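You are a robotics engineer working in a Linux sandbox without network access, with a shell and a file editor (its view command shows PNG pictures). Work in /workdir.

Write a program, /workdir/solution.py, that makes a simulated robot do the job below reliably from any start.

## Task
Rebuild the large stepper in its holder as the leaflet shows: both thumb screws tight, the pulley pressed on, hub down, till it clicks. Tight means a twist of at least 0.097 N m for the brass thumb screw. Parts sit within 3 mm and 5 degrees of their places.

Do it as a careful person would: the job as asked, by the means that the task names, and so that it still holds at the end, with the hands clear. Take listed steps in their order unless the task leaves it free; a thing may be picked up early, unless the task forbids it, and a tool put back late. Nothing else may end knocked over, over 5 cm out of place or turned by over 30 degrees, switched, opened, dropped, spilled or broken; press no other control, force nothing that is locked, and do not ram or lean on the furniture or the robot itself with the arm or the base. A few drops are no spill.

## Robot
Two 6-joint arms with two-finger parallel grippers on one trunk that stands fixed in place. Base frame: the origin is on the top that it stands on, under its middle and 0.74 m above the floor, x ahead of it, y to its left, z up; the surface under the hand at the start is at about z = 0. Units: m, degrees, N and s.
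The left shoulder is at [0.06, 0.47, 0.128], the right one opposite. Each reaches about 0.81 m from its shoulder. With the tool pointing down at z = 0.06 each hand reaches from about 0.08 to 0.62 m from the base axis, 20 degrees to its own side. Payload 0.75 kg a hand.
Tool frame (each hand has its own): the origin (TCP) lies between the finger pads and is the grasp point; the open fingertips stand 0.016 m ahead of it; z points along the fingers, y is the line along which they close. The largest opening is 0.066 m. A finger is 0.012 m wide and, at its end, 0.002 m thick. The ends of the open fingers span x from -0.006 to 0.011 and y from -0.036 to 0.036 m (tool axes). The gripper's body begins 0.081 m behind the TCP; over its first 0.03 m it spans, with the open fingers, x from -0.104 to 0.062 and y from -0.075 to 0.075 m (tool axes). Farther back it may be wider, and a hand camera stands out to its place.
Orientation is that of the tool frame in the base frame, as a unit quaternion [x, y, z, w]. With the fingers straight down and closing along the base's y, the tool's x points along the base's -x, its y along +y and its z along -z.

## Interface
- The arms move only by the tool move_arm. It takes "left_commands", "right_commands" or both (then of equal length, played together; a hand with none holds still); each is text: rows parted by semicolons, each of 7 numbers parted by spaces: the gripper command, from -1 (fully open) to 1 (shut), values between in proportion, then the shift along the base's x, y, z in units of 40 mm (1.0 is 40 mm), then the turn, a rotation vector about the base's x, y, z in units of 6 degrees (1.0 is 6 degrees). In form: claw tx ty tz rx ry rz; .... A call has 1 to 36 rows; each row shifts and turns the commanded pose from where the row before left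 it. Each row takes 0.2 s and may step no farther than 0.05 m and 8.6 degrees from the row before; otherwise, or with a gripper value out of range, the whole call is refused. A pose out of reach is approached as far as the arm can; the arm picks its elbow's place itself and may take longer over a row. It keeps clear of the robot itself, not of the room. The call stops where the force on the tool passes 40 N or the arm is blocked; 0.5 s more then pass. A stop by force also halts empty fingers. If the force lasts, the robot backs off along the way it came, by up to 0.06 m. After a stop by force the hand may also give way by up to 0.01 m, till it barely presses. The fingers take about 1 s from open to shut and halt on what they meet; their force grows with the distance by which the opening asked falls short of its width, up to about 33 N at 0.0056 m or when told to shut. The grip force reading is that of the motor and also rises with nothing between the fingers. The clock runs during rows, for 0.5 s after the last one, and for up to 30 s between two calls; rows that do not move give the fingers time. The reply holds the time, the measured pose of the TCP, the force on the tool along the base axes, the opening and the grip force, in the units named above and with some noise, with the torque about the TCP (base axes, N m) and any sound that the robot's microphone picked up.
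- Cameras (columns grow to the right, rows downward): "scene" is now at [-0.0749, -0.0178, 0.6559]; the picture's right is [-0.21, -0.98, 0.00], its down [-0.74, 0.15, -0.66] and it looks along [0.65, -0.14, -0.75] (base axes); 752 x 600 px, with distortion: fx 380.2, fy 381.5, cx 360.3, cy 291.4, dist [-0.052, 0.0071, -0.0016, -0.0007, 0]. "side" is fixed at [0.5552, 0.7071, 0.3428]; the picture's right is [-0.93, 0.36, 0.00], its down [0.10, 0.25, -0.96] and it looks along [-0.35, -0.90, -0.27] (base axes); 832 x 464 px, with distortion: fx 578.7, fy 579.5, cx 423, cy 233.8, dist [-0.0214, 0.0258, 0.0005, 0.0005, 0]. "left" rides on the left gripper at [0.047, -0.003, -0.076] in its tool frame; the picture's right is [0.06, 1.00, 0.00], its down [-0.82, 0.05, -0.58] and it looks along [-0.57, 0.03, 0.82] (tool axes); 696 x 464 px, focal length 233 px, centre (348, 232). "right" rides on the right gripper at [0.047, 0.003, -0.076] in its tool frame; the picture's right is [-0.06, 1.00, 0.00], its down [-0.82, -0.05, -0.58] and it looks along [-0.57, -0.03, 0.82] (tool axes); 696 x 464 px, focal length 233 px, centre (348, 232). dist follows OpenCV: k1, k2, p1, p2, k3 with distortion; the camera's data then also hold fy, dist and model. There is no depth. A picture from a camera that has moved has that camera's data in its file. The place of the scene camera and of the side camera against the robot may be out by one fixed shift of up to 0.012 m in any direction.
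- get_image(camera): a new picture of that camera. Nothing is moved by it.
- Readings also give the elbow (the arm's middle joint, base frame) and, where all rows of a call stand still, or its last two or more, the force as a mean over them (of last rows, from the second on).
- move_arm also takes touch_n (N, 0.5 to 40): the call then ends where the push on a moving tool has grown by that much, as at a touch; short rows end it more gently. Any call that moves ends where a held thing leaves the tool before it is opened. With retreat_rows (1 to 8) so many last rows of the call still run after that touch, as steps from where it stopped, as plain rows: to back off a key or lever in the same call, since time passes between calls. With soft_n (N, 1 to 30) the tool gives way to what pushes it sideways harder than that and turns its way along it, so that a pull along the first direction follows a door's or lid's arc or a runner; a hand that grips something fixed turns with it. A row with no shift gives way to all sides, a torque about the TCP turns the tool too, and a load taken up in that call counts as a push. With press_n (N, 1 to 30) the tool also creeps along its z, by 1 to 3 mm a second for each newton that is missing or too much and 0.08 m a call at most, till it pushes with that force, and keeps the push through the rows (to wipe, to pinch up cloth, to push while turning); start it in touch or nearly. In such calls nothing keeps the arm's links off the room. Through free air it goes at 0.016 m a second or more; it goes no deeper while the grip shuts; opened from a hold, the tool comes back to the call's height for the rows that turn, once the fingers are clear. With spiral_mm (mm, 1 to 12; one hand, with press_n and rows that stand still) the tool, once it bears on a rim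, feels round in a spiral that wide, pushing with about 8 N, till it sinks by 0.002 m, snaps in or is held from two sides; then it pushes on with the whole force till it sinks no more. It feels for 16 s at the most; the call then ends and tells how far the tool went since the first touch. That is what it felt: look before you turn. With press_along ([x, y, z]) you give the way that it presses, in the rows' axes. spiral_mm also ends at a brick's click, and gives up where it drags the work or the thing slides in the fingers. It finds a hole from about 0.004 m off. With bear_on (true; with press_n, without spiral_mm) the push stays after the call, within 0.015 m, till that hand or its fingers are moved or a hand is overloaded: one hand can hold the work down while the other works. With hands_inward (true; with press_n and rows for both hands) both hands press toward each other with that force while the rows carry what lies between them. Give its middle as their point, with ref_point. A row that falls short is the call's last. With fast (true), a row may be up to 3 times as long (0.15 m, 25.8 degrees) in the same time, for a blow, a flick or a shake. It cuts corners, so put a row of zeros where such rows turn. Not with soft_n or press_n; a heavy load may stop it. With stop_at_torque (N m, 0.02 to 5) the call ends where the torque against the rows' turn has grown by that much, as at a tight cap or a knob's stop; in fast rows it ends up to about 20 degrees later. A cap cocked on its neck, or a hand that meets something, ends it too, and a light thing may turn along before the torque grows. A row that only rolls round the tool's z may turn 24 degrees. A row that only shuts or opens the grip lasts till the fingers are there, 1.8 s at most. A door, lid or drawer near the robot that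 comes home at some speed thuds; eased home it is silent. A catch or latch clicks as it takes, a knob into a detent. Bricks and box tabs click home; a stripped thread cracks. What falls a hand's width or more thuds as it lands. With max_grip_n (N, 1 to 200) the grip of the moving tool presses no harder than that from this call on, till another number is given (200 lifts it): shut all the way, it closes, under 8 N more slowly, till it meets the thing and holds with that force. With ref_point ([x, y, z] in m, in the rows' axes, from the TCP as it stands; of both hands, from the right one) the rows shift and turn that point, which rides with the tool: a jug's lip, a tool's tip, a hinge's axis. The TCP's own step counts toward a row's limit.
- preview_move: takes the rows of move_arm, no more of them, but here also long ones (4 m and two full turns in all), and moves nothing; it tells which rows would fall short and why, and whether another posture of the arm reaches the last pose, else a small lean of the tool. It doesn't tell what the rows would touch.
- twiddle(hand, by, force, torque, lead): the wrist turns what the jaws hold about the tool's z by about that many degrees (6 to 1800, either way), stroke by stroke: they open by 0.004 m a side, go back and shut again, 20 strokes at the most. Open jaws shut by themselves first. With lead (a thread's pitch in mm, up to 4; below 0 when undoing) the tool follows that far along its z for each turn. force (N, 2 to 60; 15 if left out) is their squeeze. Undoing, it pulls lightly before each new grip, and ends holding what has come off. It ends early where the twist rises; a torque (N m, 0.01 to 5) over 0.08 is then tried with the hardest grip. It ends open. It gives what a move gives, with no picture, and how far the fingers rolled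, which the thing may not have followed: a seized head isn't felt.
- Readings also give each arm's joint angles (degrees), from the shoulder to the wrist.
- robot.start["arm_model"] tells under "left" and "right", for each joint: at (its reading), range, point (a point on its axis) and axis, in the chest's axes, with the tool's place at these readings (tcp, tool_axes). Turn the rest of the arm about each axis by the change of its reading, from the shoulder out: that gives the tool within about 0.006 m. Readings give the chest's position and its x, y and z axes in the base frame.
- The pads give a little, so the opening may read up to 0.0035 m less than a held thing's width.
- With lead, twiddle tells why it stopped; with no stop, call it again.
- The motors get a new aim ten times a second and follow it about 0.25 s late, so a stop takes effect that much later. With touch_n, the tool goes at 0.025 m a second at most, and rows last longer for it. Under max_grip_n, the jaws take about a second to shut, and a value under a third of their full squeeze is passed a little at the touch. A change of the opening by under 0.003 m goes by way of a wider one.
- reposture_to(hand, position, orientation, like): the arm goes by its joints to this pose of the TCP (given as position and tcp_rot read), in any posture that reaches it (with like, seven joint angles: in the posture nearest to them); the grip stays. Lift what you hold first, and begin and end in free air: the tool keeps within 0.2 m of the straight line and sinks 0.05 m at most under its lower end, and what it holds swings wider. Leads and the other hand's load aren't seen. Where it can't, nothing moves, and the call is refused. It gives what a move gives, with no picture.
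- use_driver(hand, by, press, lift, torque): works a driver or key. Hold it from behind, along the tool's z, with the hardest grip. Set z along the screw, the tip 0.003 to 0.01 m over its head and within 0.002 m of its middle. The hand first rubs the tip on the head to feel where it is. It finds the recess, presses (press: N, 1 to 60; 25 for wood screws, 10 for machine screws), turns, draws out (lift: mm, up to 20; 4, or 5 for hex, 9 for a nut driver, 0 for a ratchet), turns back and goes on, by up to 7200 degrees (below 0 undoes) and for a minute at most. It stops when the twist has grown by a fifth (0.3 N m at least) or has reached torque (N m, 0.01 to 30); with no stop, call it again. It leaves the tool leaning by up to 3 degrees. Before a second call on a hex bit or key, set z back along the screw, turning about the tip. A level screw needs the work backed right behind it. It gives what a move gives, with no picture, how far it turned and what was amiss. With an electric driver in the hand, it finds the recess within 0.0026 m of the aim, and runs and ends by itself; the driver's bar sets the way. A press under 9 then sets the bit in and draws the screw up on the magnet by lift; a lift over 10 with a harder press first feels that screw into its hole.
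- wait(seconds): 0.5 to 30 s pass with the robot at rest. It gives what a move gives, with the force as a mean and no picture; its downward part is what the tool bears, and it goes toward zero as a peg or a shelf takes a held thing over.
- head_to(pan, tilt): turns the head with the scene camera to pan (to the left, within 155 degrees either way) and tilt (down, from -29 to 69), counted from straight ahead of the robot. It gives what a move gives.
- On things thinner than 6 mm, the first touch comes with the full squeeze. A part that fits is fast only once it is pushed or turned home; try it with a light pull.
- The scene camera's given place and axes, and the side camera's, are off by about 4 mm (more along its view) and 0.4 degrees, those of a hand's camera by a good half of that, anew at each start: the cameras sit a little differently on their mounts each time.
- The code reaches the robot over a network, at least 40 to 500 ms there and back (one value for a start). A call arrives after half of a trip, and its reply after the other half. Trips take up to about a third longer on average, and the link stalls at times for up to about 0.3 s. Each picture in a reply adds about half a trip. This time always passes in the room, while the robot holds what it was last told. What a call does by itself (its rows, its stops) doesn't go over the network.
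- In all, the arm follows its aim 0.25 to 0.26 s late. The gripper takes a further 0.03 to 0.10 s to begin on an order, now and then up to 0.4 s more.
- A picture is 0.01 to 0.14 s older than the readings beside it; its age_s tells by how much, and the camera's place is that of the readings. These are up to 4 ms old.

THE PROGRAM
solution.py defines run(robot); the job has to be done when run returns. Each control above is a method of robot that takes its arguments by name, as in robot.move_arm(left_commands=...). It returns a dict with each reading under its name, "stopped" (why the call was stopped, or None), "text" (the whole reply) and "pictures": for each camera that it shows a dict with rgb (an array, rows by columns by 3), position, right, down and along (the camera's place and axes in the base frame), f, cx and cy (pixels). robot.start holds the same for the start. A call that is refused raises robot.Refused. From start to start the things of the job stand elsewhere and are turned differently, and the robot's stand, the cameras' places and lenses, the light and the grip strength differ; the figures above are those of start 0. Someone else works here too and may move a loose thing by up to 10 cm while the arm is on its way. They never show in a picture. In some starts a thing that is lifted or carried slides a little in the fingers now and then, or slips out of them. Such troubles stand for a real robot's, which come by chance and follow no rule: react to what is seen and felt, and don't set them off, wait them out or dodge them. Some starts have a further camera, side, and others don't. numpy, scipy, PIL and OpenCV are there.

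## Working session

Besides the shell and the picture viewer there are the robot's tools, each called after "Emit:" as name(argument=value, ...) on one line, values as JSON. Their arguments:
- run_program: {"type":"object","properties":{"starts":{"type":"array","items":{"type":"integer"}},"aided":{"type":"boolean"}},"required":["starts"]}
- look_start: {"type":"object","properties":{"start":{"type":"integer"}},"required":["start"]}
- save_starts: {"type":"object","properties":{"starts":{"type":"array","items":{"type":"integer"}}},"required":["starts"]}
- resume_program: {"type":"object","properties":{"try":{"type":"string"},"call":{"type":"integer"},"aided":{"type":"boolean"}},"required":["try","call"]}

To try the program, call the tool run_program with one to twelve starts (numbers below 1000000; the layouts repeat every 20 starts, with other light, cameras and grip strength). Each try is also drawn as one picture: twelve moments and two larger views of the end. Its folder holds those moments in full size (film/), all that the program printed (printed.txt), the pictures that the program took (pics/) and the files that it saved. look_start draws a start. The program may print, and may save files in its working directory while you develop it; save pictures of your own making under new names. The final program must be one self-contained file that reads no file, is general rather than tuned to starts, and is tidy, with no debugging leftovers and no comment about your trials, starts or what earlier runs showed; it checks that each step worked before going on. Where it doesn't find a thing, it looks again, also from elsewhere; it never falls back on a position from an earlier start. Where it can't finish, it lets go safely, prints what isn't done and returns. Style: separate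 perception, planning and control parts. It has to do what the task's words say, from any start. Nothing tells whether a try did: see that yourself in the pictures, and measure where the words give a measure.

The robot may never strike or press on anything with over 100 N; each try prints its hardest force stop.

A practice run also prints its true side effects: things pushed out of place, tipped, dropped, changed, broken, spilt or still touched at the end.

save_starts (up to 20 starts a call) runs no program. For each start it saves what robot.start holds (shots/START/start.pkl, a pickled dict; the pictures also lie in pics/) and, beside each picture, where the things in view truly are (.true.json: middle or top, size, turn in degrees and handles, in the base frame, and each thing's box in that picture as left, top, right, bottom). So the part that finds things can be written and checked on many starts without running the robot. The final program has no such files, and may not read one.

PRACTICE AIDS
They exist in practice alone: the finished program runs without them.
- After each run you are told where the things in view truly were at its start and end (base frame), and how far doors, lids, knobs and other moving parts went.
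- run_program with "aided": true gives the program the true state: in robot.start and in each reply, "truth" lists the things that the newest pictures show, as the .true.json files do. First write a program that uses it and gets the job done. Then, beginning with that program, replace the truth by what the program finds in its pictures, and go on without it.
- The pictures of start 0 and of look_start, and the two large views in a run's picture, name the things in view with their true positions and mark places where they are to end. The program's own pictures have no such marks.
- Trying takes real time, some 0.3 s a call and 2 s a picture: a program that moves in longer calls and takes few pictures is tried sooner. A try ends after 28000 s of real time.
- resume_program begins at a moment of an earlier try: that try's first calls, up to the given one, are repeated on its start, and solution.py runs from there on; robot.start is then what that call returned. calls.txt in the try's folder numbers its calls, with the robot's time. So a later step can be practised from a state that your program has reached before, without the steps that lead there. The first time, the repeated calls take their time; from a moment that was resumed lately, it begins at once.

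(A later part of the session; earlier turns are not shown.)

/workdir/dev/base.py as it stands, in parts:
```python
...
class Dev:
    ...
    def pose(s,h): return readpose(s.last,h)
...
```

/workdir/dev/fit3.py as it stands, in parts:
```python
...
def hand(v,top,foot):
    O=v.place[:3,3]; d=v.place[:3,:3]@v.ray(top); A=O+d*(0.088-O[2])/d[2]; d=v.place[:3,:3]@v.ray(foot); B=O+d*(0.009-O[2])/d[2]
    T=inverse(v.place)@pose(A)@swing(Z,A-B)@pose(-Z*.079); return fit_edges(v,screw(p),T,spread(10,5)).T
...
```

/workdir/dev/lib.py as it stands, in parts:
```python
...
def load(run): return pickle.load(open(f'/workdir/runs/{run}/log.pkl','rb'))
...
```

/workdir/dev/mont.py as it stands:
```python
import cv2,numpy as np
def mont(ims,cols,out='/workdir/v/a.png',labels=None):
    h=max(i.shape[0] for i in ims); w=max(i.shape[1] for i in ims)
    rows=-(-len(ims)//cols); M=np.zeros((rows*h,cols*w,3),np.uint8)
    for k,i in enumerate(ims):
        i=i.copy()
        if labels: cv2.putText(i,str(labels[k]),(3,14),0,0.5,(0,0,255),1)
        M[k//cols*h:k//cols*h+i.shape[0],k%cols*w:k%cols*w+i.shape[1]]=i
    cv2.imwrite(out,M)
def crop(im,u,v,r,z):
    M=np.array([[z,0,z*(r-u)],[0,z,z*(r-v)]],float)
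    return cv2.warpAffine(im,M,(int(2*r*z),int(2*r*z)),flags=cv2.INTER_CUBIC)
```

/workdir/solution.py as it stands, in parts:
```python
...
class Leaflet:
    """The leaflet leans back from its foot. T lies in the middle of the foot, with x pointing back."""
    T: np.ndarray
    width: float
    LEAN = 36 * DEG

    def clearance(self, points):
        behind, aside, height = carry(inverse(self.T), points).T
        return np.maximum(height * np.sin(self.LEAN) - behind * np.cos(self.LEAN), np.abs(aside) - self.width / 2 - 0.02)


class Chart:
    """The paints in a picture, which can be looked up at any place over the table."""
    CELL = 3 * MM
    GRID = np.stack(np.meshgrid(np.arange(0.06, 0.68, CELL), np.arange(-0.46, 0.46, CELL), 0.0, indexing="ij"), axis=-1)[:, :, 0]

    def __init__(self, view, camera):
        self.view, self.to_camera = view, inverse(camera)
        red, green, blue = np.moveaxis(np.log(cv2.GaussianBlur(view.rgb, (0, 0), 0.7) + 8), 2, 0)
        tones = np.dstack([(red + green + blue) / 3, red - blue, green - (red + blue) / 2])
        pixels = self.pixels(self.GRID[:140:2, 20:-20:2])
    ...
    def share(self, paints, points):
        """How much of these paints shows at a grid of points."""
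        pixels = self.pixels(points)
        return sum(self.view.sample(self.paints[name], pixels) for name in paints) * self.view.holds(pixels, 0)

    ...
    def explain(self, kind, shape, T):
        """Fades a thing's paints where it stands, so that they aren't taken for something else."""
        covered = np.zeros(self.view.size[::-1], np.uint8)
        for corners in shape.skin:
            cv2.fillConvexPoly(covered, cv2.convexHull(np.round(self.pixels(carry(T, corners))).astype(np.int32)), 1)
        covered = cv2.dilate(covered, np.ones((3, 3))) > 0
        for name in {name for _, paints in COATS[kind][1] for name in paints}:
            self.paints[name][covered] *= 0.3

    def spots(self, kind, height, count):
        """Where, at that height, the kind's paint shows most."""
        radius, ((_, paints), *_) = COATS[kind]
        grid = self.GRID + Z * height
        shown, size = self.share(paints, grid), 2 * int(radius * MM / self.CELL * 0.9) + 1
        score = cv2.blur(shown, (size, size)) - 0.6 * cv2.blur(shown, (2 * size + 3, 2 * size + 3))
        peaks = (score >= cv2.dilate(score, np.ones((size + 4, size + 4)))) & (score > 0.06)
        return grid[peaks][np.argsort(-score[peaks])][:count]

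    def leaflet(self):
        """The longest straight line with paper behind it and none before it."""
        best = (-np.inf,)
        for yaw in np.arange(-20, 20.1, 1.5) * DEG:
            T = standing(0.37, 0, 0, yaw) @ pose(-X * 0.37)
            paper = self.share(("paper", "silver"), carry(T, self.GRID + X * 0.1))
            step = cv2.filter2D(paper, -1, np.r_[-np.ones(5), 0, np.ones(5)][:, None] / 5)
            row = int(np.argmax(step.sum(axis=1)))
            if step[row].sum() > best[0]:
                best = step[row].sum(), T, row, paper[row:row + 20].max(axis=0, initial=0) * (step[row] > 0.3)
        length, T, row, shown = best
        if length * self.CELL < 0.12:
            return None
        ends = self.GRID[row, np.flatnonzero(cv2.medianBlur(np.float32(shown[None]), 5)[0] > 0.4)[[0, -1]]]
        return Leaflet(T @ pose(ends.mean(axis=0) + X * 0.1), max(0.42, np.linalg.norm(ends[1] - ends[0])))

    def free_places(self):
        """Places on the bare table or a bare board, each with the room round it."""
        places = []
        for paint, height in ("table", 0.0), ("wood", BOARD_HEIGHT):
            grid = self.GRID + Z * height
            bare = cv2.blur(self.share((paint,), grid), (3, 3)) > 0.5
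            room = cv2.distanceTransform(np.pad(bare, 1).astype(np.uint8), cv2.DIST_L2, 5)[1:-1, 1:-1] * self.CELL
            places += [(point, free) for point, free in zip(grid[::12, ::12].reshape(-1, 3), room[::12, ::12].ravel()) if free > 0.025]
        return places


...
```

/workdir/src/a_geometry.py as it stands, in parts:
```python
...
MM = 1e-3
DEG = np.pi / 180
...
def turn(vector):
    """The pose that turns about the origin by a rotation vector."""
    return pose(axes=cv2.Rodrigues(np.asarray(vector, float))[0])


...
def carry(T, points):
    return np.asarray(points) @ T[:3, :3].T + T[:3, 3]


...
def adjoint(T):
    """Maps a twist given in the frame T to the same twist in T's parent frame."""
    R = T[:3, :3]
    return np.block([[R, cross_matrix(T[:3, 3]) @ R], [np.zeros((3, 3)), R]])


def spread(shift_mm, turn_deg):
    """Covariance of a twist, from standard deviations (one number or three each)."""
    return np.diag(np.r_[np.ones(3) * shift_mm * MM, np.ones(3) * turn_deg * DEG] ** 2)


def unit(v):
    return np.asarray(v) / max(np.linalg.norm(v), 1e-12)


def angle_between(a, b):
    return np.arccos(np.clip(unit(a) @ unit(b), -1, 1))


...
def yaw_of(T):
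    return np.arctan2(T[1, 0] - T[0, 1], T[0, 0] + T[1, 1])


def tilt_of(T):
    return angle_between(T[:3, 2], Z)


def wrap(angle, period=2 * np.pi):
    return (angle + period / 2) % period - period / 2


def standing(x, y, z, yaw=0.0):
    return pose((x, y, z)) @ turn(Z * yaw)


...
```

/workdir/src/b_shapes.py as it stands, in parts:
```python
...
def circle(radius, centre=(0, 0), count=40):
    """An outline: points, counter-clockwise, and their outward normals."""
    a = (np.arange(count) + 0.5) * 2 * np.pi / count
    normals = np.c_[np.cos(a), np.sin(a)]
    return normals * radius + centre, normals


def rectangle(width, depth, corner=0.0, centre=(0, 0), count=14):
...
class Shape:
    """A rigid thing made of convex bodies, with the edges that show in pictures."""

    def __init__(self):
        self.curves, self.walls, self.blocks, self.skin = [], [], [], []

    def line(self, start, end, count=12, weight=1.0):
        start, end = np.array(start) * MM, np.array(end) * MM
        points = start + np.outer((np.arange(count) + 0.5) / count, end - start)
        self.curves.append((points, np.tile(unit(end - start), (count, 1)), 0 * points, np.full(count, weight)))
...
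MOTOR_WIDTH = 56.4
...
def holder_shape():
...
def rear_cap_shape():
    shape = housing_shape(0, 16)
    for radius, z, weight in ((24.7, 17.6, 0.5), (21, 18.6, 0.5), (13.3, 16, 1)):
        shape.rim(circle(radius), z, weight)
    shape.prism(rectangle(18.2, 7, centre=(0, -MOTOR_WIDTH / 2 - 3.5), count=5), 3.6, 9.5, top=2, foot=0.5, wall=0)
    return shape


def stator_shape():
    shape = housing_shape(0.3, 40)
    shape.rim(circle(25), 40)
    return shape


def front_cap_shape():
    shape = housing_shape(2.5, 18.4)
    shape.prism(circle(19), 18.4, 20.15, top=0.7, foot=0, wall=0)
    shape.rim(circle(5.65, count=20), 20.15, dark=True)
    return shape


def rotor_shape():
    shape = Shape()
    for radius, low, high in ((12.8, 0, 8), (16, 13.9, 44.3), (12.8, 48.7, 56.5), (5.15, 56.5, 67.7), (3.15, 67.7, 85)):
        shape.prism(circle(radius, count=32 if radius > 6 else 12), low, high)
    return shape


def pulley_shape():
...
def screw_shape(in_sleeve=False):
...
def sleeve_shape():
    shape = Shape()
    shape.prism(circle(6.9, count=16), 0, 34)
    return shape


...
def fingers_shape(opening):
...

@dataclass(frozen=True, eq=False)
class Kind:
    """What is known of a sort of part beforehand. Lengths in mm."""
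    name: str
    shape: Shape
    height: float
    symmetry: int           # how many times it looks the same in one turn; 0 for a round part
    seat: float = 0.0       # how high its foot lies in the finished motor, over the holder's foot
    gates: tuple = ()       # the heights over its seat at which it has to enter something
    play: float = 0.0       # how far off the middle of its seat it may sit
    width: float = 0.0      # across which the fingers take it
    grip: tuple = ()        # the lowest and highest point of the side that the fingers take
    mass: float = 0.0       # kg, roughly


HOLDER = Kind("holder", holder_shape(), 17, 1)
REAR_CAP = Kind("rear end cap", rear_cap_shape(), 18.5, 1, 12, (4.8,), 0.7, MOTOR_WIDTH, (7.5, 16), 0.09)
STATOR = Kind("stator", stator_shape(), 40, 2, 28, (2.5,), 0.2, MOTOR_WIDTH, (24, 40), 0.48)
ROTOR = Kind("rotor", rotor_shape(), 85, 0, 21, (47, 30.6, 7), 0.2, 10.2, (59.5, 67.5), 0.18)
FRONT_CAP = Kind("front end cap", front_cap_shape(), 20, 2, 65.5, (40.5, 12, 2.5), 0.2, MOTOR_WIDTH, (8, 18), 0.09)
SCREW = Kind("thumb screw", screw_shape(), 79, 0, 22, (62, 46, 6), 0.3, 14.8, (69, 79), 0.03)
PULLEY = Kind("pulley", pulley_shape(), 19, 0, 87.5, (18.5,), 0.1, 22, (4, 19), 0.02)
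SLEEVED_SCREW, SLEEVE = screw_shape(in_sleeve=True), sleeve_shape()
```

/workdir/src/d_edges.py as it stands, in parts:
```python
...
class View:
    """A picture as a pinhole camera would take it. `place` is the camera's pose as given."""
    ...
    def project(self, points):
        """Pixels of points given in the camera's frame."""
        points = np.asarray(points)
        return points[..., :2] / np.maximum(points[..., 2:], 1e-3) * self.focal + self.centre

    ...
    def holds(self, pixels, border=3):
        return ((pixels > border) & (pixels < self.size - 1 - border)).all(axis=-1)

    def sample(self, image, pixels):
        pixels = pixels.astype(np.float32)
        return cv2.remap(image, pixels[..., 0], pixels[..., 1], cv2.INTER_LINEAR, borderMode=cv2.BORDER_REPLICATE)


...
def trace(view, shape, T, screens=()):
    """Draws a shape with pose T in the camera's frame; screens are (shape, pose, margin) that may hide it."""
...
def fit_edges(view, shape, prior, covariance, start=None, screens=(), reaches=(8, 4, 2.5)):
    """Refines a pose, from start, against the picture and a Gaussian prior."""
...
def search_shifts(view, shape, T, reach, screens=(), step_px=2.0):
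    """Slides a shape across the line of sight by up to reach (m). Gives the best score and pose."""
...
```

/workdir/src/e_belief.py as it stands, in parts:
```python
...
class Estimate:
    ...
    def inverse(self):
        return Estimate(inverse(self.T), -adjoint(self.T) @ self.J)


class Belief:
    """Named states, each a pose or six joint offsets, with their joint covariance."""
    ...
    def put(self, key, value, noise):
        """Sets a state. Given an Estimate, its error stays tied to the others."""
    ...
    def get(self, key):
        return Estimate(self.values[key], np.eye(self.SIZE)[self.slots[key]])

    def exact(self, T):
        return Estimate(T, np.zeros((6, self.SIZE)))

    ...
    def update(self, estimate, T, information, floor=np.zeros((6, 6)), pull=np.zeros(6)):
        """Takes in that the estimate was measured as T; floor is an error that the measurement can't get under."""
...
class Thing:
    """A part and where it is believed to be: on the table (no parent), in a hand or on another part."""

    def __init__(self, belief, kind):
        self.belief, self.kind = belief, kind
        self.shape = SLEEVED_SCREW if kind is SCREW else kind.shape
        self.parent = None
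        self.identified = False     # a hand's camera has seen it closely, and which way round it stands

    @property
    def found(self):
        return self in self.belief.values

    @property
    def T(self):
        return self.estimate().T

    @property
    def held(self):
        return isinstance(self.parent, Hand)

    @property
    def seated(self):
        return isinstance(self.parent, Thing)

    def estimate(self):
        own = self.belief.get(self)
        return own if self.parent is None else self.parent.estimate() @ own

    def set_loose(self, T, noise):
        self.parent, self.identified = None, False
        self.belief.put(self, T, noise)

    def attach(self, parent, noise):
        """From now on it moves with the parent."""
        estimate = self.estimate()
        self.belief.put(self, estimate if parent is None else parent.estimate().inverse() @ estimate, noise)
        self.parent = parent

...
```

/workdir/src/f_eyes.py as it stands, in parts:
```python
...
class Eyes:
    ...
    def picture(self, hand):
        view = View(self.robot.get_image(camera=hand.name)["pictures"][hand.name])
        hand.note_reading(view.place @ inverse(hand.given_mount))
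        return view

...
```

View /workdir/v/a.png

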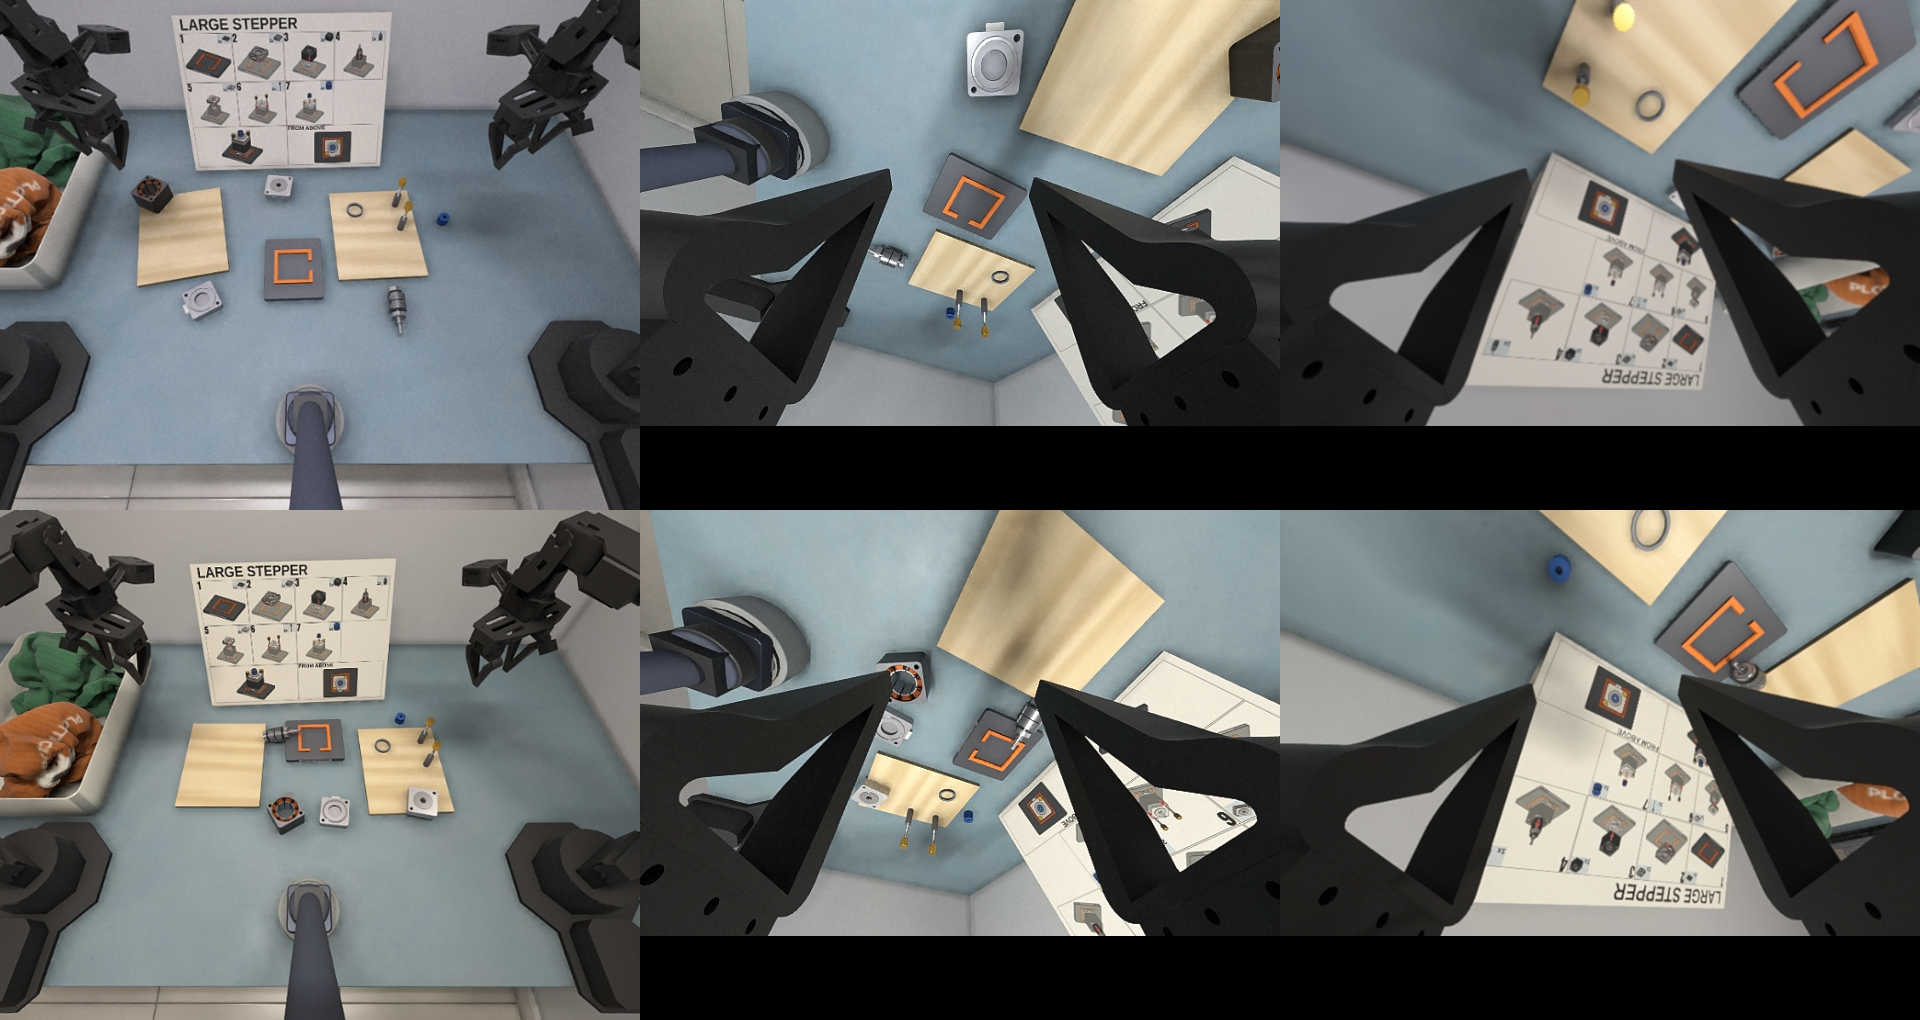

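```bash
cd /workdir && python - <<'E'
import re
p='src/b_shapes.py'; s=open(p).read()
a=s.index('@dataclass(frozen=True, eq=False)\nclass Kind')
s=s[:a]+'''@dataclass(frozen=True, eq=False)
class Kind:
    """What is known of a sort of part beforehand. Lengths in mm."""
    name: str
    shape: Shape
    height: float
    symmetry: int           # how many times it looks the same in one turn; 0 for a round part
    waist: float            # the height of its bulk's middle
    girth: float            # and its width there
    seat: float = 0.0       # how high its foot lies in the finished motor, over the holder's foot
    gates: tuple = ()       # the heights over its seat at which it has to enter something
    play: float = 0.0       # how far off the middle of its seat it may sit
    width: float = 0.0      # across which the fingers take it from above
    grip: tuple = ()        # the lowest and highest point of the side that they take then
    mass: float = 0.0       # kg, roughly

    def middle(self, T):
        return carry(T, Z * self.waist * MM)

    def rest(self, tipped=0.0):
        """Its pose on a level floor with its middle over the origin, when tipped about its y by a multiple of 90 degrees."""
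        height = abs(np.sin(tipped)) * self.girth / 2 + np.cos(tipped) * (self.waist - self.height * (np.cos(tipped) < 0))
        if self is SCREW:
            tipped *= 0.953     # its point lies on the floor too
        return pose(Z * height * MM) @ turn(Y * tipped) @ pose(-Z * self.waist * MM)


HOLDER = Kind("holder", holder_shape(), 17, 1, 15, 72)
REAR_CAP = Kind("rear end cap", rear_cap_shape(), 18.5, 1, 9, MOTOR_WIDTH,
                seat=12, gates=(4.8,), play=0.7, width=MOTOR_WIDTH, grip=(7.5, 16), mass=0.09)
STATOR = Kind("stator", stator_shape(), 40, 2, 20, MOTOR_WIDTH,
              seat=28, gates=(2.5,), play=0.2, width=MOTOR_WIDTH, grip=(24, 40), mass=0.48)
ROTOR = Kind("rotor", rotor_shape(), 85, 0, 29, 32,
             seat=21, gates=(47, 30.6, 7), play=0.2, width=10.2, grip=(59.5, 67.5), mass=0.18)
FRONT_CAP = Kind("front end cap", front_cap_shape(), 20, 2, 10, MOTOR_WIDTH,
                 seat=65.5, gates=(40.5, 12, 2.5), play=0.2, width=MOTOR_WIDTH, grip=(8, 18), mass=0.09)
SCREW = Kind("thumb screw", screw_shape(), 79, 0, 73, 14.8,
             seat=22, gates=(62, 46, 6), play=0.3, width=14.8, grip=(69, 79), mass=0.03)
PULLEY = Kind("pulley", pulley_shape(), 19, 0, 9.5, 22,
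              seat=87.5, gates=(18.5,), play=0.1, width=22, grip=(4, 19), mass=0.02)
SLEEVED_SCREW, SLEEVE = screw_shape(in_sleeve=True), sleeve_shape()
'''
open(p,'w').write(s)

p='src/e_belief.py'; s=open(p).read()
s=s.replace('''        self.shape = SLEEVED_SCREW if kind is SCREW else kind.shape
        self.parent = None
        self.identified = False     # a hand's camera has seen it closely, and which way round it stands

    @property
    def found(self):
        return self in self.belief.values
''','''        self.shape, self.parent = kind.shape, None
        self.found = False          # there is a belief about where it is
        self.identified = False     # a hand's camera has seen it closely, and which way round it stands
''')
s=s.replace('''    def estimate(self):
        own = self.belief.get(self)''','''    @property
    def upright(self):
        return tilt_of(self.T) < 35 * DEG

    @property
    def middle(self):
        return self.kind.middle(self.T)

    def estimate(self):
        own = self.belief.get(self)''')
s=s.replace('''        self.parent, self.identified = None, False
        self.belief.put(self, T, noise)
''','''        self.parent, self.found, self.identified = None, True, False
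        self.belief.put(self, T, noise)

    def lose(self):
        self.attach(None, 0.0)
        self.found = self.identified = False
''')
open(p,'w').write(s)
E
cat > src/f_survey.py <<'E'


# =============================================================================
# Perception, part 4: finding the things anywhere on the table
# =============================================================================
BOARD_HEIGHT = 9 * MM

# Against the table top's colour: brightness, red over blue, green over both; then how far each varies.
PAINTS = {"table": ((-0.05, 0.0, 0.0), (0.35, 0.045, 0.02)), "wood": ((0.05, 0.46, 0.02), (0.35, 0.12, 0.025)),
          "paper": ((0.32, 0.23, -0.02), (0.12, 0.04, 0.02)), "silver": ((0.1, 0.15, -0.045), (0.3, 0.045, 0.02)),
          "steel": ((-0.5, 0.13, -0.045), (0.3, 0.06, 0.025)), "black": ((-1.2, 0.15, -0.04), (0.3, 0.2, 0.06)),
          "copper": ((-0.85, 0.6, -0.05), (0.35, 0.2, 0.05)), "orange": ((-0.2, 1.1, -0.03), (0.35, 0.25, 0.05)),
          "brass": ((-0.3, 1.05, 0.19), (0.5, 0.3, 0.07)), "blue": ((-0.7, -0.75, -0.06), (0.5, 0.25, 0.06))}
RUDDY, BRIGHT, DULL = ("copper", "orange"), ("silver", "paper", "steel"), ("steel", "black", "silver")


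def patch(radii, heights):
    return np.array([(*point, z) for z in heights for radius in radii for point in circle(radius, count=12)[0]]) * MM


def frame_patch():
    points = rectangle(65.4, 65.4, count=8)[0]
    return np.c_[points, np.full(len(points), 15.5)][(points[:, 1] > -32) | (np.abs(points[:, 0]) > 13)] * MM


# Points of each kind, the paints that show there and their usual share. A kind is spotted by its first entry.
COATS = {HOLDER: [(frame_patch(), RUDDY, 0.8), (patch([3], [14]) - Y * 32.7 * MM, DULL, 0.8)],
         STATOR: [(patch([19, 22], [37]), RUDDY, 0.35), (patch([11, 24], [20, 38]), RUDDY + ("black",), 0.8)],
         REAR_CAP: [(patch([12, 24], [15]), BRIGHT, 0.9)],
         FRONT_CAP: [(patch([12, 24], [17]), BRIGHT, 0.9)],
         ROTOR: [(patch([5, 11], [17, 29, 41]), DULL, 0.9)],
         SCREW: [(patch([2, 4], [70, 76]), ("brass",), 0.7)],
         PULLEY: [(patch([3, 7], [6, 14]), ("blue",), 0.8)]}


@dataclass
class Leaflet:
    """The leaflet leans back from its foot. T lies in the middle of the foot, with x pointing back."""
    T: np.ndarray
    width: float
    LEAN = 36 * DEG

    def clearance(self, points):
        behind, aside, height = np.moveaxis(carry(inverse(self.T), points), -1, 0)
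        return np.maximum(height * np.sin(self.LEAN) - behind * np.cos(self.LEAN), np.abs(aside) - self.width / 2 - 0.02)


class Chart:
    """The paints in a picture, which can be looked up at any place over the table."""
    CELL = 3 * MM
    GRID = np.stack(np.meshgrid(np.arange(0.06, 0.68, CELL), np.arange(-0.46, 0.46, CELL), 0.0, indexing="ij"), axis=-1)[:, :, 0]

    def __init__(self, view, camera):
        self.view, self.to_camera = view, inverse(camera)
        red, green, blue = np.moveaxis(np.log(cv2.GaussianBlur(view.rgb, (0, 0), 0.7) + 8), 2, 0)
        tones = np.dstack([(red + green + blue) / 3, red - blue, green - (red + blue) / 2])
        pixels = self.pixels(self.GRID[:140:2, 20:-20:2])
        top = view.sample(tones, pixels)[view.holds(pixels)]
        top = top[top[:, 0] > np.percentile(top[:, 0], 90) - 0.6]
        tones -= np.median(top[top[:, 1] < np.percentile(top[:, 1], 15) + 0.07], axis=0)
        odds = {name: (1 + (((tones - np.float32(mean)) / np.float32(deviation)) ** 2).sum(axis=2) / 6) ** -4.5
                for name, (mean, deviation) in PAINTS.items()}
        total = sum(odds.values()) + 1e-6
        self.paints = {name: value / total for name, value in odds.items()}

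    def pixels(self, points):
        return self.view.project(carry(self.to_camera, points))

    def share(self, paints, points):
        """How much of these paints shows at a grid of points."""
        pixels = self.pixels(points)
        return sum(self.view.sample(self.paints[name], pixels) for name in paints) * self.view.holds(pixels, 0)

    def coat(self, kind, T):
        """How well the paints fit a kind at that pose, from 0 to 1."""
        return np.prod([min(1.0, self.share(paints, carry(T, points)[None]).mean() / usual) ** 0.5
                        for points, paints, usual in COATS[kind]])

    def explain(self, shape, T, paints):
        """Fades a thing's paints where it stands, so that they aren't taken for something else."""
        covered = np.zeros(self.view.size[::-1], np.uint8)
        for corners in shape.skin:
            outline = np.round(np.clip(self.pixels(carry(T, corners)), -4000, 4000)).astype(np.int32)
            cv2.fillConvexPoly(covered, cv2.convexHull(outline), 1)
        for name in set(paints):
            self.paints[name][cv2.dilate(covered, np.ones((3, 3))) > 0] *= 0.3

    def spots(self, kind, height, allowed, count=5):
        """Where, at that height, the kind's paint shows most."""
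        grid, size = self.GRID + Z * height, 2 * int(kind.girth * 0.45 * MM / self.CELL) + 1
        shown = self.share(COATS[kind][0][1], grid)
        score = cv2.blur(shown, (size, size)) - 0.75 * cv2.blur(shown, (2 * size + 3, 2 * size + 3))
        peaks = (score >= cv2.dilate(score, np.ones((size + 4, size + 4)))) & (score > 0.05) & allowed
        return grid[peaks][np.argsort(-score[peaks])][:count]

    def leaflet(self):
        """The longest straight line with paper behind it and none before it."""
        best = (-np.inf,)
        for yaw in np.arange(-20, 20.1, 1.5) * DEG:
            T = standing(0.37, 0, 0, yaw) @ pose(-X * 0.37)
            paper = self.share(("paper", "silver"), carry(T, self.GRID + X * 0.1))
            step = cv2.filter2D(paper, -1, np.r_[-np.ones(5), 0, np.ones(5)][:, None] / 5)
            row = int(np.argmax(step.sum(axis=1)))
            if step[row].sum() > best[0]:
                best = step[row].sum(), T, row, paper[row:row + 20].max(axis=0, initial=0) * (step[row] > 0.3)
        length, T, row, shown = best
        ends = self.GRID[row, np.flatnonzero(cv2.medianBlur(np.float32(shown[None]), 5)[0] > 0.4)]
        if length * self.CELL < 0.12 or len(ends) < 2:
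            return None
        return Leaflet(T @ pose(ends[[0, -1]].mean(axis=0) + X * 0.1), max(0.42, np.linalg.norm(ends[-1] - ends[0])))

    def free_places(self, allowed):
        """Places on the bare table or a bare board, each with the room round it."""
        places = []
        for paint, height in ("table", 0.0), ("wood", BOARD_HEIGHT):
            grid = self.GRID + Z * height
            bare = (cv2.blur(self.share((paint,), grid), (3, 3)) > 0.5) & allowed
            room = cv2.distanceTransform(np.pad(bare, 1).astype(np.uint8), cv2.DIST_L2, 5)[1:-1, 1:-1] * self.CELL
            places += [entry for entry in zip(grid[::12, ::12].reshape(-1, 3), room[::12, ::12].ravel()) if entry[1] > 0.025]
        return places


@dataclass
class Sighting:
    kind: Kind
    shape: Shape
    T: np.ndarray
    score: float

    @property
    def middle(self):
        return self.kind.middle(self.T)

    def near(self, point, distance):
        return np.linalg.norm((self.middle - point)[:2]) < distance


def resting_doubt(kind, T, across_mm, yaw_deg):
    """How far a thing that rests somewhere on the table, about as at T, may be from that pose."""
    lean = 0.05 if kind is HOLDER else 7 if kind.symmetry or tilt_of(T) > 45 * DEG else 2
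    level = adjoint(pose(Z * kind.waist * MM, T[:3, :3].T))
    return level @ spread((across_mm, across_mm, 0.05 if kind is HOLDER else 4.5), (lean, lean, yaw_deg)) @ level.T


def on_table(kind, point, yaw, tipped):
    """A resting pose with the middle over a point, between the table's height and a board's."""
    return standing(*point[:2], (kind is not HOLDER) * BOARD_HEIGHT / 2, yaw) @ kind.rest(tipped)


def sightings(chart, kind, allowed, screens):
    """Every place in a picture where a kind might stand or lie, the likeliest first."""
    view, camera, found = chart.view, inverse(chart.to_camera), []
    for tipped in (0.0,) if kind.symmetry else (0.0, np.pi / 2):
        shape = SLEEVED_SCREW if kind is SCREW and not tipped else kind.shape
        yaws = np.arange(0, 360, 12) if tipped else np.arange(0, 360 // kind.symmetry, 8) if kind.symmetry else np.zeros(1)
        height = carry(on_table(kind, (0, 0), 0, tipped), COATS[kind][0][0])[:, 2].mean()
        for spot in chart.spots(kind, height, allowed):
            priors = [on_table(kind, spot, yaw * DEG, tipped) for yaw in yaws]
            tried = [(*search_shifts(view, shape, chart.to_camera @ prior, 16 * MM, screens, 1.5), prior) for prior in priors]
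            tried.sort(key=lambda entry: -entry[0] - 0.5 * chart.coat(kind, camera @ entry[1]))
            for _, start, prior in tried[:3]:
                fit = fit_edges(view, shape, chart.to_camera @ prior, resting_doubt(kind, prior, 12, 8), start, screens, (3, 2.5))
                score = (fit.support - 0.004 * fit.surprise ** 2) * chart.coat(kind, camera @ fit.T)
                found.append(Sighting(kind, shape, camera @ fit.T, score * (0.8 if tipped and kind is not ROTOR else 1.0)))
    return found


class Survey:
    """Finds roughly where the loose things are, in pictures of the whole table."""
    SURE, LIKELY = 0.62, 0.4        # the scores that replace a belief, and that start one
    ORDER = (HOLDER, STATOR, REAR_CAP, FRONT_CAP, PULLEY, SCREW, ROTOR)

    def __init__(self, robot, belief, things):
        self.robot, self.belief, self.things = robot, belief, things
        self.leaflet, self.places, self.refuted = None, [], []
        belief.put("head", np.eye(4), spread(7, 0.4))

    def allowed(self):
        """The cells of a chart that the arms can work at."""
        x, y, _ = np.moveaxis(Chart.GRID, -1, 0)
        return ((x > 0.08) & (x < 0.62) & (np.abs(y) < 0.43) & (np.hypot(x - 0.06, np.abs(y) - 0.47) > 0.15)
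                & (self.leaflet.clearance(Chart.GRID) > 0))

    def from_head(self):
        """One picture of the scene camera. Gives whether it shows the leaflet, which bounds the work."""
        view = View(self.robot.get_image(camera="scene")["pictures"]["scene"])
        camera = self.belief.get("head").inverse().inverse()
        camera = self.belief.exact(view.place) @ camera
        chart = Chart(view, camera.T)
        self.leaflet = self.leaflet or chart.leaflet()
        if self.leaflet:
            self.places = chart.free_places(self.allowed())
            self.search(chart, camera, [])
        return self.leaflet is not None

    def from_hand(self, view, hand):
        chart, fingers = Chart(view, hand.camera().T), fingers_shape(hand.opening)
        chart.explain(fingers, hand.T, PAINTS)
        self.search(chart, hand.camera(), [(fingers, chart.to_camera @ hand.T, 0.8 * MM)])

    def refute(self, thing):
        """A close look didn't show the thing where it was believed to be."""
        self.refuted.append((thing.kind, thing.middle))
        thing.lose()

    def search(self, chart, camera, screens):
        """Goes through the kinds, the plainest first. What is found explains its part of the picture."""
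        def explain(thing):
            chart.explain(thing.shape, thing.T, [name for _, paints, _ in COATS[thing.kind] for name in paints]
                          + list(DULL) * (thing.kind is not PULLEY))
        sought = [thing for thing in self.things if not (thing.identified or thing.parent)]
        for thing in self.things:
            if thing not in sought:
                explain(thing)
        seen = {}
        for kind in self.ORDER:
            for thing in [thing for thing in sought if thing.kind is kind]:
                for other in sought:
                    if other.kind not in seen and (other is thing or (kind, other.kind) == (REAR_CAP, FRONT_CAP)):
                        seen[other.kind] = self.weighed(sightings(chart, other.kind, self.allowed(), screens))
                best = self.choose(thing, seen, [other for other in self.things if other.found and other not in sought])
                if best and best.score > (self.SURE if thing.found else self.LIKELY):
                    self.take(thing, best, camera)
                if thing.found:
                    explain(thing)
                sought.remove(thing)

    def weighed(self, found):
        for sighting in found:
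            sighting.score *= 0.7 ** sum(kind is sighting.kind and sighting.near(point, 0.015) for kind, point in self.refuted)
        return sorted(found, key=lambda sighting: -sighting.score)

    def choose(self, thing, seen, placed):
        """The best sighting in a place that is still free. The two caps look alike, so they are chosen together."""
        def free(sighting):
            return not any(sighting.near(other.middle, 0.35 * (other.kind.girth + sighting.kind.girth) * MM)
                           for other in placed if other.kind is not HOLDER and not other.held)
        def worth(sighting):
            rivals = [other.score for other in seen.get(FRONT_CAP, []) if free(other) and not other.near(sighting.middle, 0.04)]
            return sighting.score + (max(rivals, default=0.0) if thing.kind is REAR_CAP else 0.0)
        return max(filter(free, seen[thing.kind]), key=worth, default=None)

    def take(self, thing, sighting, camera):
        kind, T = thing.kind, sighting.T
        lying = tilt_of(T) > 45 * DEG
        prior = on_table(kind, sighting.middle, np.arctan2(T[1, 2], T[0, 2]) if lying else yaw_of(T), lying * np.pi / 2)
        thing.shape = sighting.shape
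        thing.set_loose(prior, resting_doubt(kind, prior, 60, 30 if kind.symmetry or lying else 0.1))
        sight = unit(T[:3, :3].T @ (sighting.middle - camera.T[:3, 3]))
        error = spread(1.5, 1.0 if kind is HOLDER else (8, 8, 3) if kind.symmetry else (4, 4, 90))
        error[:3, :3] += np.outer(sight, sight) * (40 * MM) ** 2
        middle = pose(Z * kind.waist * MM)
        self.belief.update(camera.inverse() @ thing.estimate() @ middle, inverse(camera.T) @ T @ middle, np.linalg.inv(error))
E
sed -i 's/        camera = self.belief.get("head").inverse().inverse()\n//' src/f_survey.py
python - <<'E'
p='/workdir/src/f_survey.py'; s=open(p).read()
s=s.replace('''        camera = self.belief.get("head").inverse().inverse()
        camera = self.belief.exact(view.place) @ camera
''','''        camera = self.belief.exact(view.place) @ self.belief.get("head")
''')
open(p,'w').write(s)
E
cat > dev/stest.py <<'E'
from lib import *
NAMES = {'motor holder': HOLDER, 'wound stator': STATOR, 'rear end cap': REAR_CAP, 'front end cap': FRONT_CAP, 'toothed rotor': ROTOR, 'brass thumb screw': SCREW, 'blue belt pulley': PULLEY}
def mid(kind,T): return carry(T,np.array([0,-3.5*(kind is REAR_CAP),kind.height/2])*MM)
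def case(s):
    if os.path.exists(f'/workdir/shots/{s}'):
        st=pickle.load(open(f'/workdir/shots/{s}/start.pkl','rb')); return st,st['pictures']['scene'],[x for x in json.load(open(f'/workdir/shots/{s}/pics/000_scene.true.json'))['things'] if 'tilt' in x]
    run=f'015_start{s}'; L,D=load(run); c=dict(L[4]['pictures']['scene']); c['rgb']=cv2.imread(f'/workdir/runs/{run}/im004_scene.png')[...,::-1]
    return L[0],c,[x for x in L[4]['truth'] if 'tilt' in x]
import os
class R:
    def __init__(s,p): s.p=p
    def get_image(s,camera): return {'pictures':{'scene':s.p}}
def survey_of(s):
    st,pic,tr=case(s); b=Belief(); things=[Thing(b,k) for k in (HOLDER,REAR_CAP,STATOR,ROTOR,FRONT_CAP,SCREW,SCREW,PULLEY)]
    sv=Survey(R(pic),b,things); sc={}; ch=sv.choose
    def choose(thing,seen,placed):
        g=ch(thing,seen,placed)
        if g: sc[thing]=(g.score,max([x.score for x in seen[thing.kind] if not x.near(g.middle,.03) and not any(x.near(o.middle,.02) for o in placed) and thing.kind is not SCREW or x.near(g.middle,.03) and angle_between(x.T[:3,2],g.T[:3,2])>1],default=0))
        return g
    sv.choose=choose; sv.from_head(); return sv,things,tr,sc,pic
if __name__=='__main__':
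  for s in [int(a) for a in sys.argv[1:]]:
    t0=time.time(); sv,things,tr,sc,pic=survey_of(s); out='%3d'%s; E={}
    for th in things:
        T=[x for x in tr if NAMES.get(x['name']) is th.kind]
        if th.found and T: x=min(T,key=lambda x:np.linalg.norm(mid(th.kind,th.T)-x['centre'])); E[th]=((mid(th.kind,th.T)-x['centre'])[:2]*1e3,x)
    m=np.median([e for e,x in E.values()],axis=0); out+=' off%.0f w%.2f'%(np.linalg.norm(m),sv.leaflet.width)
    for th in things:
        k=th.kind
        if th not in E: out+=' | %s NONE!!'%k.name[:4]; continue
        e,x=E[th]; e=np.linalg.norm(e-m); ye=wrap(yaw_of(th.T)/DEG-x['yaw'],360/k.symmetry if k is HOLDER else 90) if k.symmetry else tilt_of(th.T)/DEG-x['tilt']
        out+=' | %s %.2f/%.2f e%.0f y%.0f%s'%(k.name[:2],*sc[th],e,ye,'!!' if e>12 or abs(ye)>9 else '')
    print(out,'%.0fs'%(time.time()-t0),flush=True)
E
cd dev; (python stest.py 200 202 203 204 207 210 211 215 218 219 120 121 122 123 124 > /tmp/a.txt 2>&1 &  python stest.py $(seq 125 139) > /tmp/b.txt 2>&1; wait); cat /tmp/a.txt /tmp/b.txt
```

```text
200 off13 w0.43 | ho 0.85/0.35 e1 y0 | re 0.85/0.59 e2 y0 | st 0.93/0.07 e3 y-0 | ro 0.74/0.50 e3 y-1 | fr 0.89/0.32 e5 y0 | th 0.82/0.00 e3 y0 | th 0.74/0.38 e4 y0 | pu 0.87/0.51 e5 y0 3s
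202 off6 w0.43 | ho 0.89/0.18 e5 y1 | re 0.72/0.56 e7 y-6 | st 0.86/0.15 e9 y1 | ro 0.65/0.38 e2 y0 | fr 0.88/0.25 e1 y-1 | th 0.82/0.41 e5 y0 | th 0.81/0.00 e4 y0 | pu 0.88/0.50 e2 y0 4s
203 off12 w0.43 | ho 0.81/0.15 e1 y-0 | re 0.86/0.49 e5 y-0 | st 0.76/0.15 e2 y-0 | ro 0.53/0.53 e3 y0 | fr 0.91/0.23 e8 y-1 | th 0.77/0.00 e3 y0 | th 0.51/0.00 e31 y87!! | pu 0.83/0.52 e6 y0 5s
204 off9 w0.43 | ho 0.85/0.19 e2 y0 | re 0.91/0.60 e5 y1 | st 0.84/0.19 e4 y-1 | ro 0.43/0.42 e30 y91!! | fr 0.79/0.23 e1 y0 | th 0.81/0.00 e3 y0 | th 0.72/0.42 e3 y0 | pu 0.88/0.49 e6 y0 4s
207 off12 w0.43 | ho 0.85/0.33 e1 y1 | re 0.82/0.53 e3 y0 | st 0.66/0.11 e3 y0 | ro 0.53/0.47 e6 y0 | fr 0.73/0.37 e4 y-0 | th 0.76/0.00 e5 y0 | th 0.74/0.51 e4 y0 | pu 0.87/0.43 e4 y0 4s
210 off7 w0.44 | ho 0.78/0.22 e1 y-0 | re 0.83/0.52 e5 y-1 | st 0.88/0.11 e12 y0 | ro 0.74/0.73 e3 y-0 | fr 0.85/0.28 e2 y-0 | th 0.83/0.00 e8 y0 | th 0.78/0.44 e9 y0 | pu 0.79/0.38 e3 y0 4s
211 off5 w0.43 | ho 0.83/0.19 e0 y0 | re 0.90/0.65 e3 y-0 | st 0.76/0.24 e3 y-0 | ro 0.70/0.65 e2 y12!! | fr 0.92/0.34 e2 y0 | th 0.84/0.00 e4 y0 | th 0.77/0.00 e3 y0 | pu 0.78/0.46 e5 y0 4s
215 off5 w0.43 | ho 0.78/0.25 e2 y0 | re 0.72/0.62 e1 y-1 | st 0.85/0.22 e5 y1 | ro 0.45/0.44 e4 y0 | fr 0.87/0.23 e2 y-1 | th 0.82/0.00 e7 y0 | th 0.82/0.00 e7 y0 | pu 0.86/0.41 e4 y0 4s
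218 off10 w0.43 | ho 0.84/0.25 e2 y1 | re 0.60/0.57 e5 y-2 | st 0.89/0.13 e2 y0 | ro 0.57/0.53 e2 y0 | fr 0.90/0.26 e5 y-0 | th 0.78/0.00 e4 y0 | th 0.73/0.52 e4 y0 | pu 0.87/0.48 e5 y0 4s
219 off7 w0.42 | ho 0.85/0.26 e1 y0 | re 0.71/0.58 e1 y1 | st 0.89/0.10 e1 y1 | ro 0.71/0.66 e8 y-0 | fr 0.92/0.32 e3 y0 | th 0.83/0.00 e2 y0 | th 0.77/0.37 e2 y0 | pu 0.89/0.38 e1 y0 4s
120 off13 w0.42 | ho 0.81/0.35 e1 y-0 | re 0.84/0.52 e4 y-0 | st 0.89/0.24 e5 y0 | ro 0.68/0.51 e8 y1 | fr 0.91/0.52 e3 y-1 | th 0.81/0.46 e1 y0 | th 0.80/0.00 e1 y0 | pu 0.85/0.53 e3 y0 5s
121 off8 w0.42 | ho 0.87/0.31 e4 y-0 | re 0.86/0.56 e5 y0 | st 0.86/0.43 e2 y-1 | ro 0.55/0.54 e24 y92!! | fr 0.91/0.35 e7 y-0 | th 0.82/0.00 e6 y0 | th 0.79/0.42 e6 y0 | pu 0.88/0.55 e7 y0 4s
122 off10 w0.43 | ho 0.89/0.19 e4 y0 | re 0.67/0.58 e7 y-0 | st 0.89/0.28 e7 y0 | ro 0.59/0.51 e6 y0 | fr 0.90/0.45 e1 y-1 | th 0.83/0.00 e3 y0 | th 0.81/0.45 e3 y0 | pu 0.83/0.55 e1 y0 5s
123 off6 w0.56 | ho 0.80/0.16 e1 y1 | re 0.85/0.52 e5 y0 | st 0.74/0.32 e5 y0 | ro 0.58/0.50 e4 y0 | fr 0.89/0.23 e2 y1 | th 0.79/0.00 e6 y0 | th 0.71/0.40 e7 y0 | pu 0.77/0.51 e4 y0 5s
124 off11 w0.43 | ho 0.79/0.22 e3 y1 | re 0.88/0.64 e6 y1 | st 0.80/0.32 e10 y-0 | ro 0.44/0.44 e396 y89!! | fr 0.86/0.17 e2 y1 | th 0.85/0.00 e7 y0 | th 0.45/0.32 e26 y86!! | pu 0.89/0.48 e5 y0 4s
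125 off7 w0.42 | ho 0.77/0.28 e2 y-1 | re 0.78/0.53 e1 y0 | st 0.90/0.48 e4 y-0 | ro 0.70/0.49 e3 y0 | fr 0.91/0.39 e5 y0 | th 0.78/0.00 e2 y0 | th 0.75/0.00 e2 y0 | pu 0.75/0.44 e1 y0 4s
126 off10 w0.43 | ho 0.83/0.28 e2 y-0 | re 0.88/0.58 e1 y0 | st 0.84/0.47 e2 y0 | ro 0.57/0.50 e5 y0 | fr 0.91/0.47 e4 y0 | th 0.81/0.00 e4 y0 | th 0.79/0.00 e4 y0 | pu 0.87/0.42 e5 y0 4s
127 off5 w0.42 | ho 0.79/0.31 e0 y1 | re 0.83/0.63 e0 y1 | st 0.79/0.29 e1 y0 | ro 0.62/0.49 e4 y0 | fr 0.83/0.31 e0 y0 | th 0.84/0.42 e5 y0 | th 0.81/0.00 e6 y0 | pu 0.84/0.47 e1 y0 4s
128 off18 w0.43 | ho 0.82/0.24 e1 y1 | re 0.91/0.65 e5 y-1 | st 0.93/0.19 e5 y-1 | ro 0.58/0.49 e6 y0 | fr 0.86/0.34 e6 y-0 | th 0.80/0.00 e3 y0 | th 0.73/0.43 e4 y0 | pu 0.78/0.46 e2 y0 4s
129 off8 w0.42 | ho 0.77/0.16 e1 y0 | re 0.85/0.62 e2 y-0 | st 0.80/0.15 e2 y-0 | ro 0.58/0.45 e4 y0 | fr 0.84/0.29 e9 y-1 | th 0.76/0.00 e2 y0 | th 0.71/0.48 e1 y0 | pu 0.86/0.50 e2 y0 5s
130 off15 w0.44 | ho 0.76/0.23 e2 y-0 | re 0.90/0.58 e6 y-0 | st 0.84/0.16 e14 y0!! | ro 0.82/0.79 e4 y0 | fr 0.89/0.53 e3 y0 | th 0.77/0.00 e8 y0 | th 0.77/0.50 e10 y0 | pu 0.86/0.61 e4 y0 5s
131 off8 w0.43 | ho 0.76/0.23 e0 y-0 | re 0.82/0.55 e4 y-1 | st 0.76/0.13 e4 y-0 | ro 0.62/0.59 e34 y14!! | fr 0.90/0.44 e3 y-0 | th 0.85/0.00 e6 y0 | th 0.72/0.00 e5 y0 | pu 0.86/0.49 e4 y0 4s
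132 off15 w0.42 | ho 0.75/0.27 e2 y0 | re 0.82/0.46 e3 y-0 | st 0.88/0.20 e4 y0 | ro 0.55/0.52 e23 y93!! | fr 0.85/0.45 e2 y-1 | th 0.74/0.00 e4 y0 | th 0.69/0.42 e4 y0 | pu 0.87/0.46 e6 y0 4s
133 off20 w0.43 | ho 0.73/0.21 e3 y0 | re 0.87/0.42 e4 y-1 | st 0.85/0.30 e7 y0 | ro 0.66/0.47 e4 y0 | fr 0.88/0.19 e7 y1 | th 0.85/0.00 e8 y0 | th 0.77/0.47 e8 y0 | pu 0.91/0.45 e7 y0 5s
134 off16 w0.43 | ho 0.79/0.22 e5 y0 | re 0.83/0.61 e8 y-1 | st 0.85/0.14 e7 y-1 | ro 0.50/0.47 e34 y90!! | fr 0.92/0.29 e8 y1 | th 0.80/0.00 e4 y0 | th 0.77/0.00 e5 y0 | pu 0.77/0.53 e4 y0 4s
135 off6 w0.43 | ho 0.86/0.26 e2 y0 | re 0.68/0.63 e1 y-1 | st 0.86/0.23 e5 y0 | ro 0.51/0.51 e29 y90!! | fr 0.85/0.26 e4 y-1 | th 0.78/0.00 e3 y0 | th 0.73/0.00 e3 y0 | pu 0.87/0.41 e4 y0 5s
136 off8 w0.43 | ho 0.80/0.21 e1 y1 | re 0.86/0.56 e3 y-0 | st 0.83/0.19 e2 y0 | ro 0.65/0.53 e1 y0 | fr 0.91/0.25 e3 y1 | th 0.81/0.00 e6 y0 | th 0.80/0.45 e6 y0 | pu 0.75/0.57 e4 y0 4s
137 off9 w0.43 | ho 0.80/0.29 e1 y-0 | re 0.89/0.56 e1 y0 | st 0.93/0.28 e5 y0 | ro 0.56/0.50 e3 y0 | fr 0.89/0.26 e3 y-1 | th 0.78/0.46 e4 y0 | th 0.78/0.00 e4 y0 | pu 0.86/0.45 e4 y0 4s
138 off12 w0.43 | ho 0.76/0.26 e4 y0 | re 0.78/0.58 e7 y0 | st 0.84/0.19 e4 y-0 | ro 0.58/0.46 e408 y86!! | fr 0.90/0.38 e9 y-0 | th 0.80/0.00 e5 y0 | th 0.47/0.26 e60 y83!! | pu 0.85/0.48 e9 y0 5s
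139 off1 w0.42 | ho 0.80/0.23 e4 y0 | re 0.79/0.57 e6 y1 | st 0.83/0.26 e5 y1 | ro 0.57/0.52 e16 y1!! | fr 0.93/0.33 e10 y-1 | th 0.86/0.46 e6 y0 | th 0.80/0.00 e6 y0 | pu 0.89/0.43 e1 y0 4s
```

```bash
cd /workdir/dev && cat > sdbg.py <<'E'
from stest import *
name=[n for n in NAMES if sys.argv[1] in n][0]; kind=NAMES[name]; ims=[]
for s in map(int,sys.argv[2:]):
    sv,things,tr,sc,pic=survey_of(s); v=View(pic); ch=Chart(v,v.place)
    for th in things:
        if Survey.ORDER.index(th.kind)<Survey.ORDER.index(kind): ch.explain(th.shape,th.T,[n for _,p,_ in COATS[th.kind] for n in p]+list(DULL))
    ts=[x for x in tr if x['name']==name]; print(s,[(t['centre'],t['yaw'],t['tilt']) for t in ts])
    S=sorted(sightings(ch,kind,sv.allowed(),()),key=lambda g:-g.score)
    for g in S[:6]: print('   ',mid(kind,g.T).round(3).tolist(),'%.2f coat %.2f tilt %.0f'%(g.score,ch.coat(kind,g.T),tilt_of(g.T)/DEG))
    c=ch.pixels(np.mean([t['centre'] for t in ts],0)); r=40; z=5
    im=crop(v.rgb[...,::-1].clip(0,255).astype(np.uint8),*c,r,z); ims.append(im.copy())
    P=sum(ch.paints[n] for n in COATS[kind][0][1]); ims.append(crop(np.dstack([P*255]*3).astype(np.uint8),*c,r,z))
    for th in things:
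        if th.kind is kind:
            for p in trace(v,th.shape,inverse(v.place@sv.belief.values['head'])@th.T).pixels: cv2.circle(im,tuple(((p-c+r)*z*16).astype(int)),16,(0,255,0),-1,cv2.LINE_AA,4)
    ims.append(im)
mont(ims,3)
E
python sdbg.py screw 203 124 138
```

```text
203 [([0.4, -0.215, 0.049], -94.0, 0), ([0.34, -0.211, 0.049], -94.0, 0)]
    [0.329, -0.214, 0.044] 0.77 coat 1.00 tilt 0
    [0.414, -0.233, 0.011] 0.51 coat 1.00 tilt 87
    [0.412, -0.235, 0.008] 0.49 coat 1.00 tilt 82
    [0.407, -0.251, 0.012] 0.46 coat 1.00 tilt 90
    [0.35, -0.221, 0.011] 0.43 coat 1.00 tilt 89
    [0.412, -0.249, 0.009] 0.40 coat 1.00 tilt 85
124 [([0.444, -0.202, 0.049], -101.0, 0), ([0.385, -0.191, 0.049], -101.0, 0)]
    [0.402, -0.195, 0.044] 0.85 coat 1.00 tilt 0
    [0.43, -0.21, 0.01] 0.45 coat 1.00 tilt 86
    [0.505, -0.218, 0.012] 0.32 coat 0.95 tilt 87
    [0.42, -0.197, 0.008] 0.30 coat 0.87 tilt 86
    [0.36, 0.252, 0.008] 0.14 coat 0.40 tilt 83
    [0.398, 0.231, 0.01] 0.13 coat 0.36 tilt 87
138 [([0.429, -0.196, 0.049], -91.0, 0), ([0.369, -0.194, 0.049], -91.0, 0)]
    [0.379, -0.204, 0.044] 0.80 coat 1.00 tilt 0
    [0.469, -0.252, 0.008] 0.47 coat 0.99 tilt 82
    [0.47, -0.251, 0.009] 0.44 coat 0.96 tilt 82
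    [0.412, -0.221, 0.009] 0.26 coat 0.65 tilt 80
    [0.464, -0.202, 0.046] 0.03 coat 0.08 tilt 1
```

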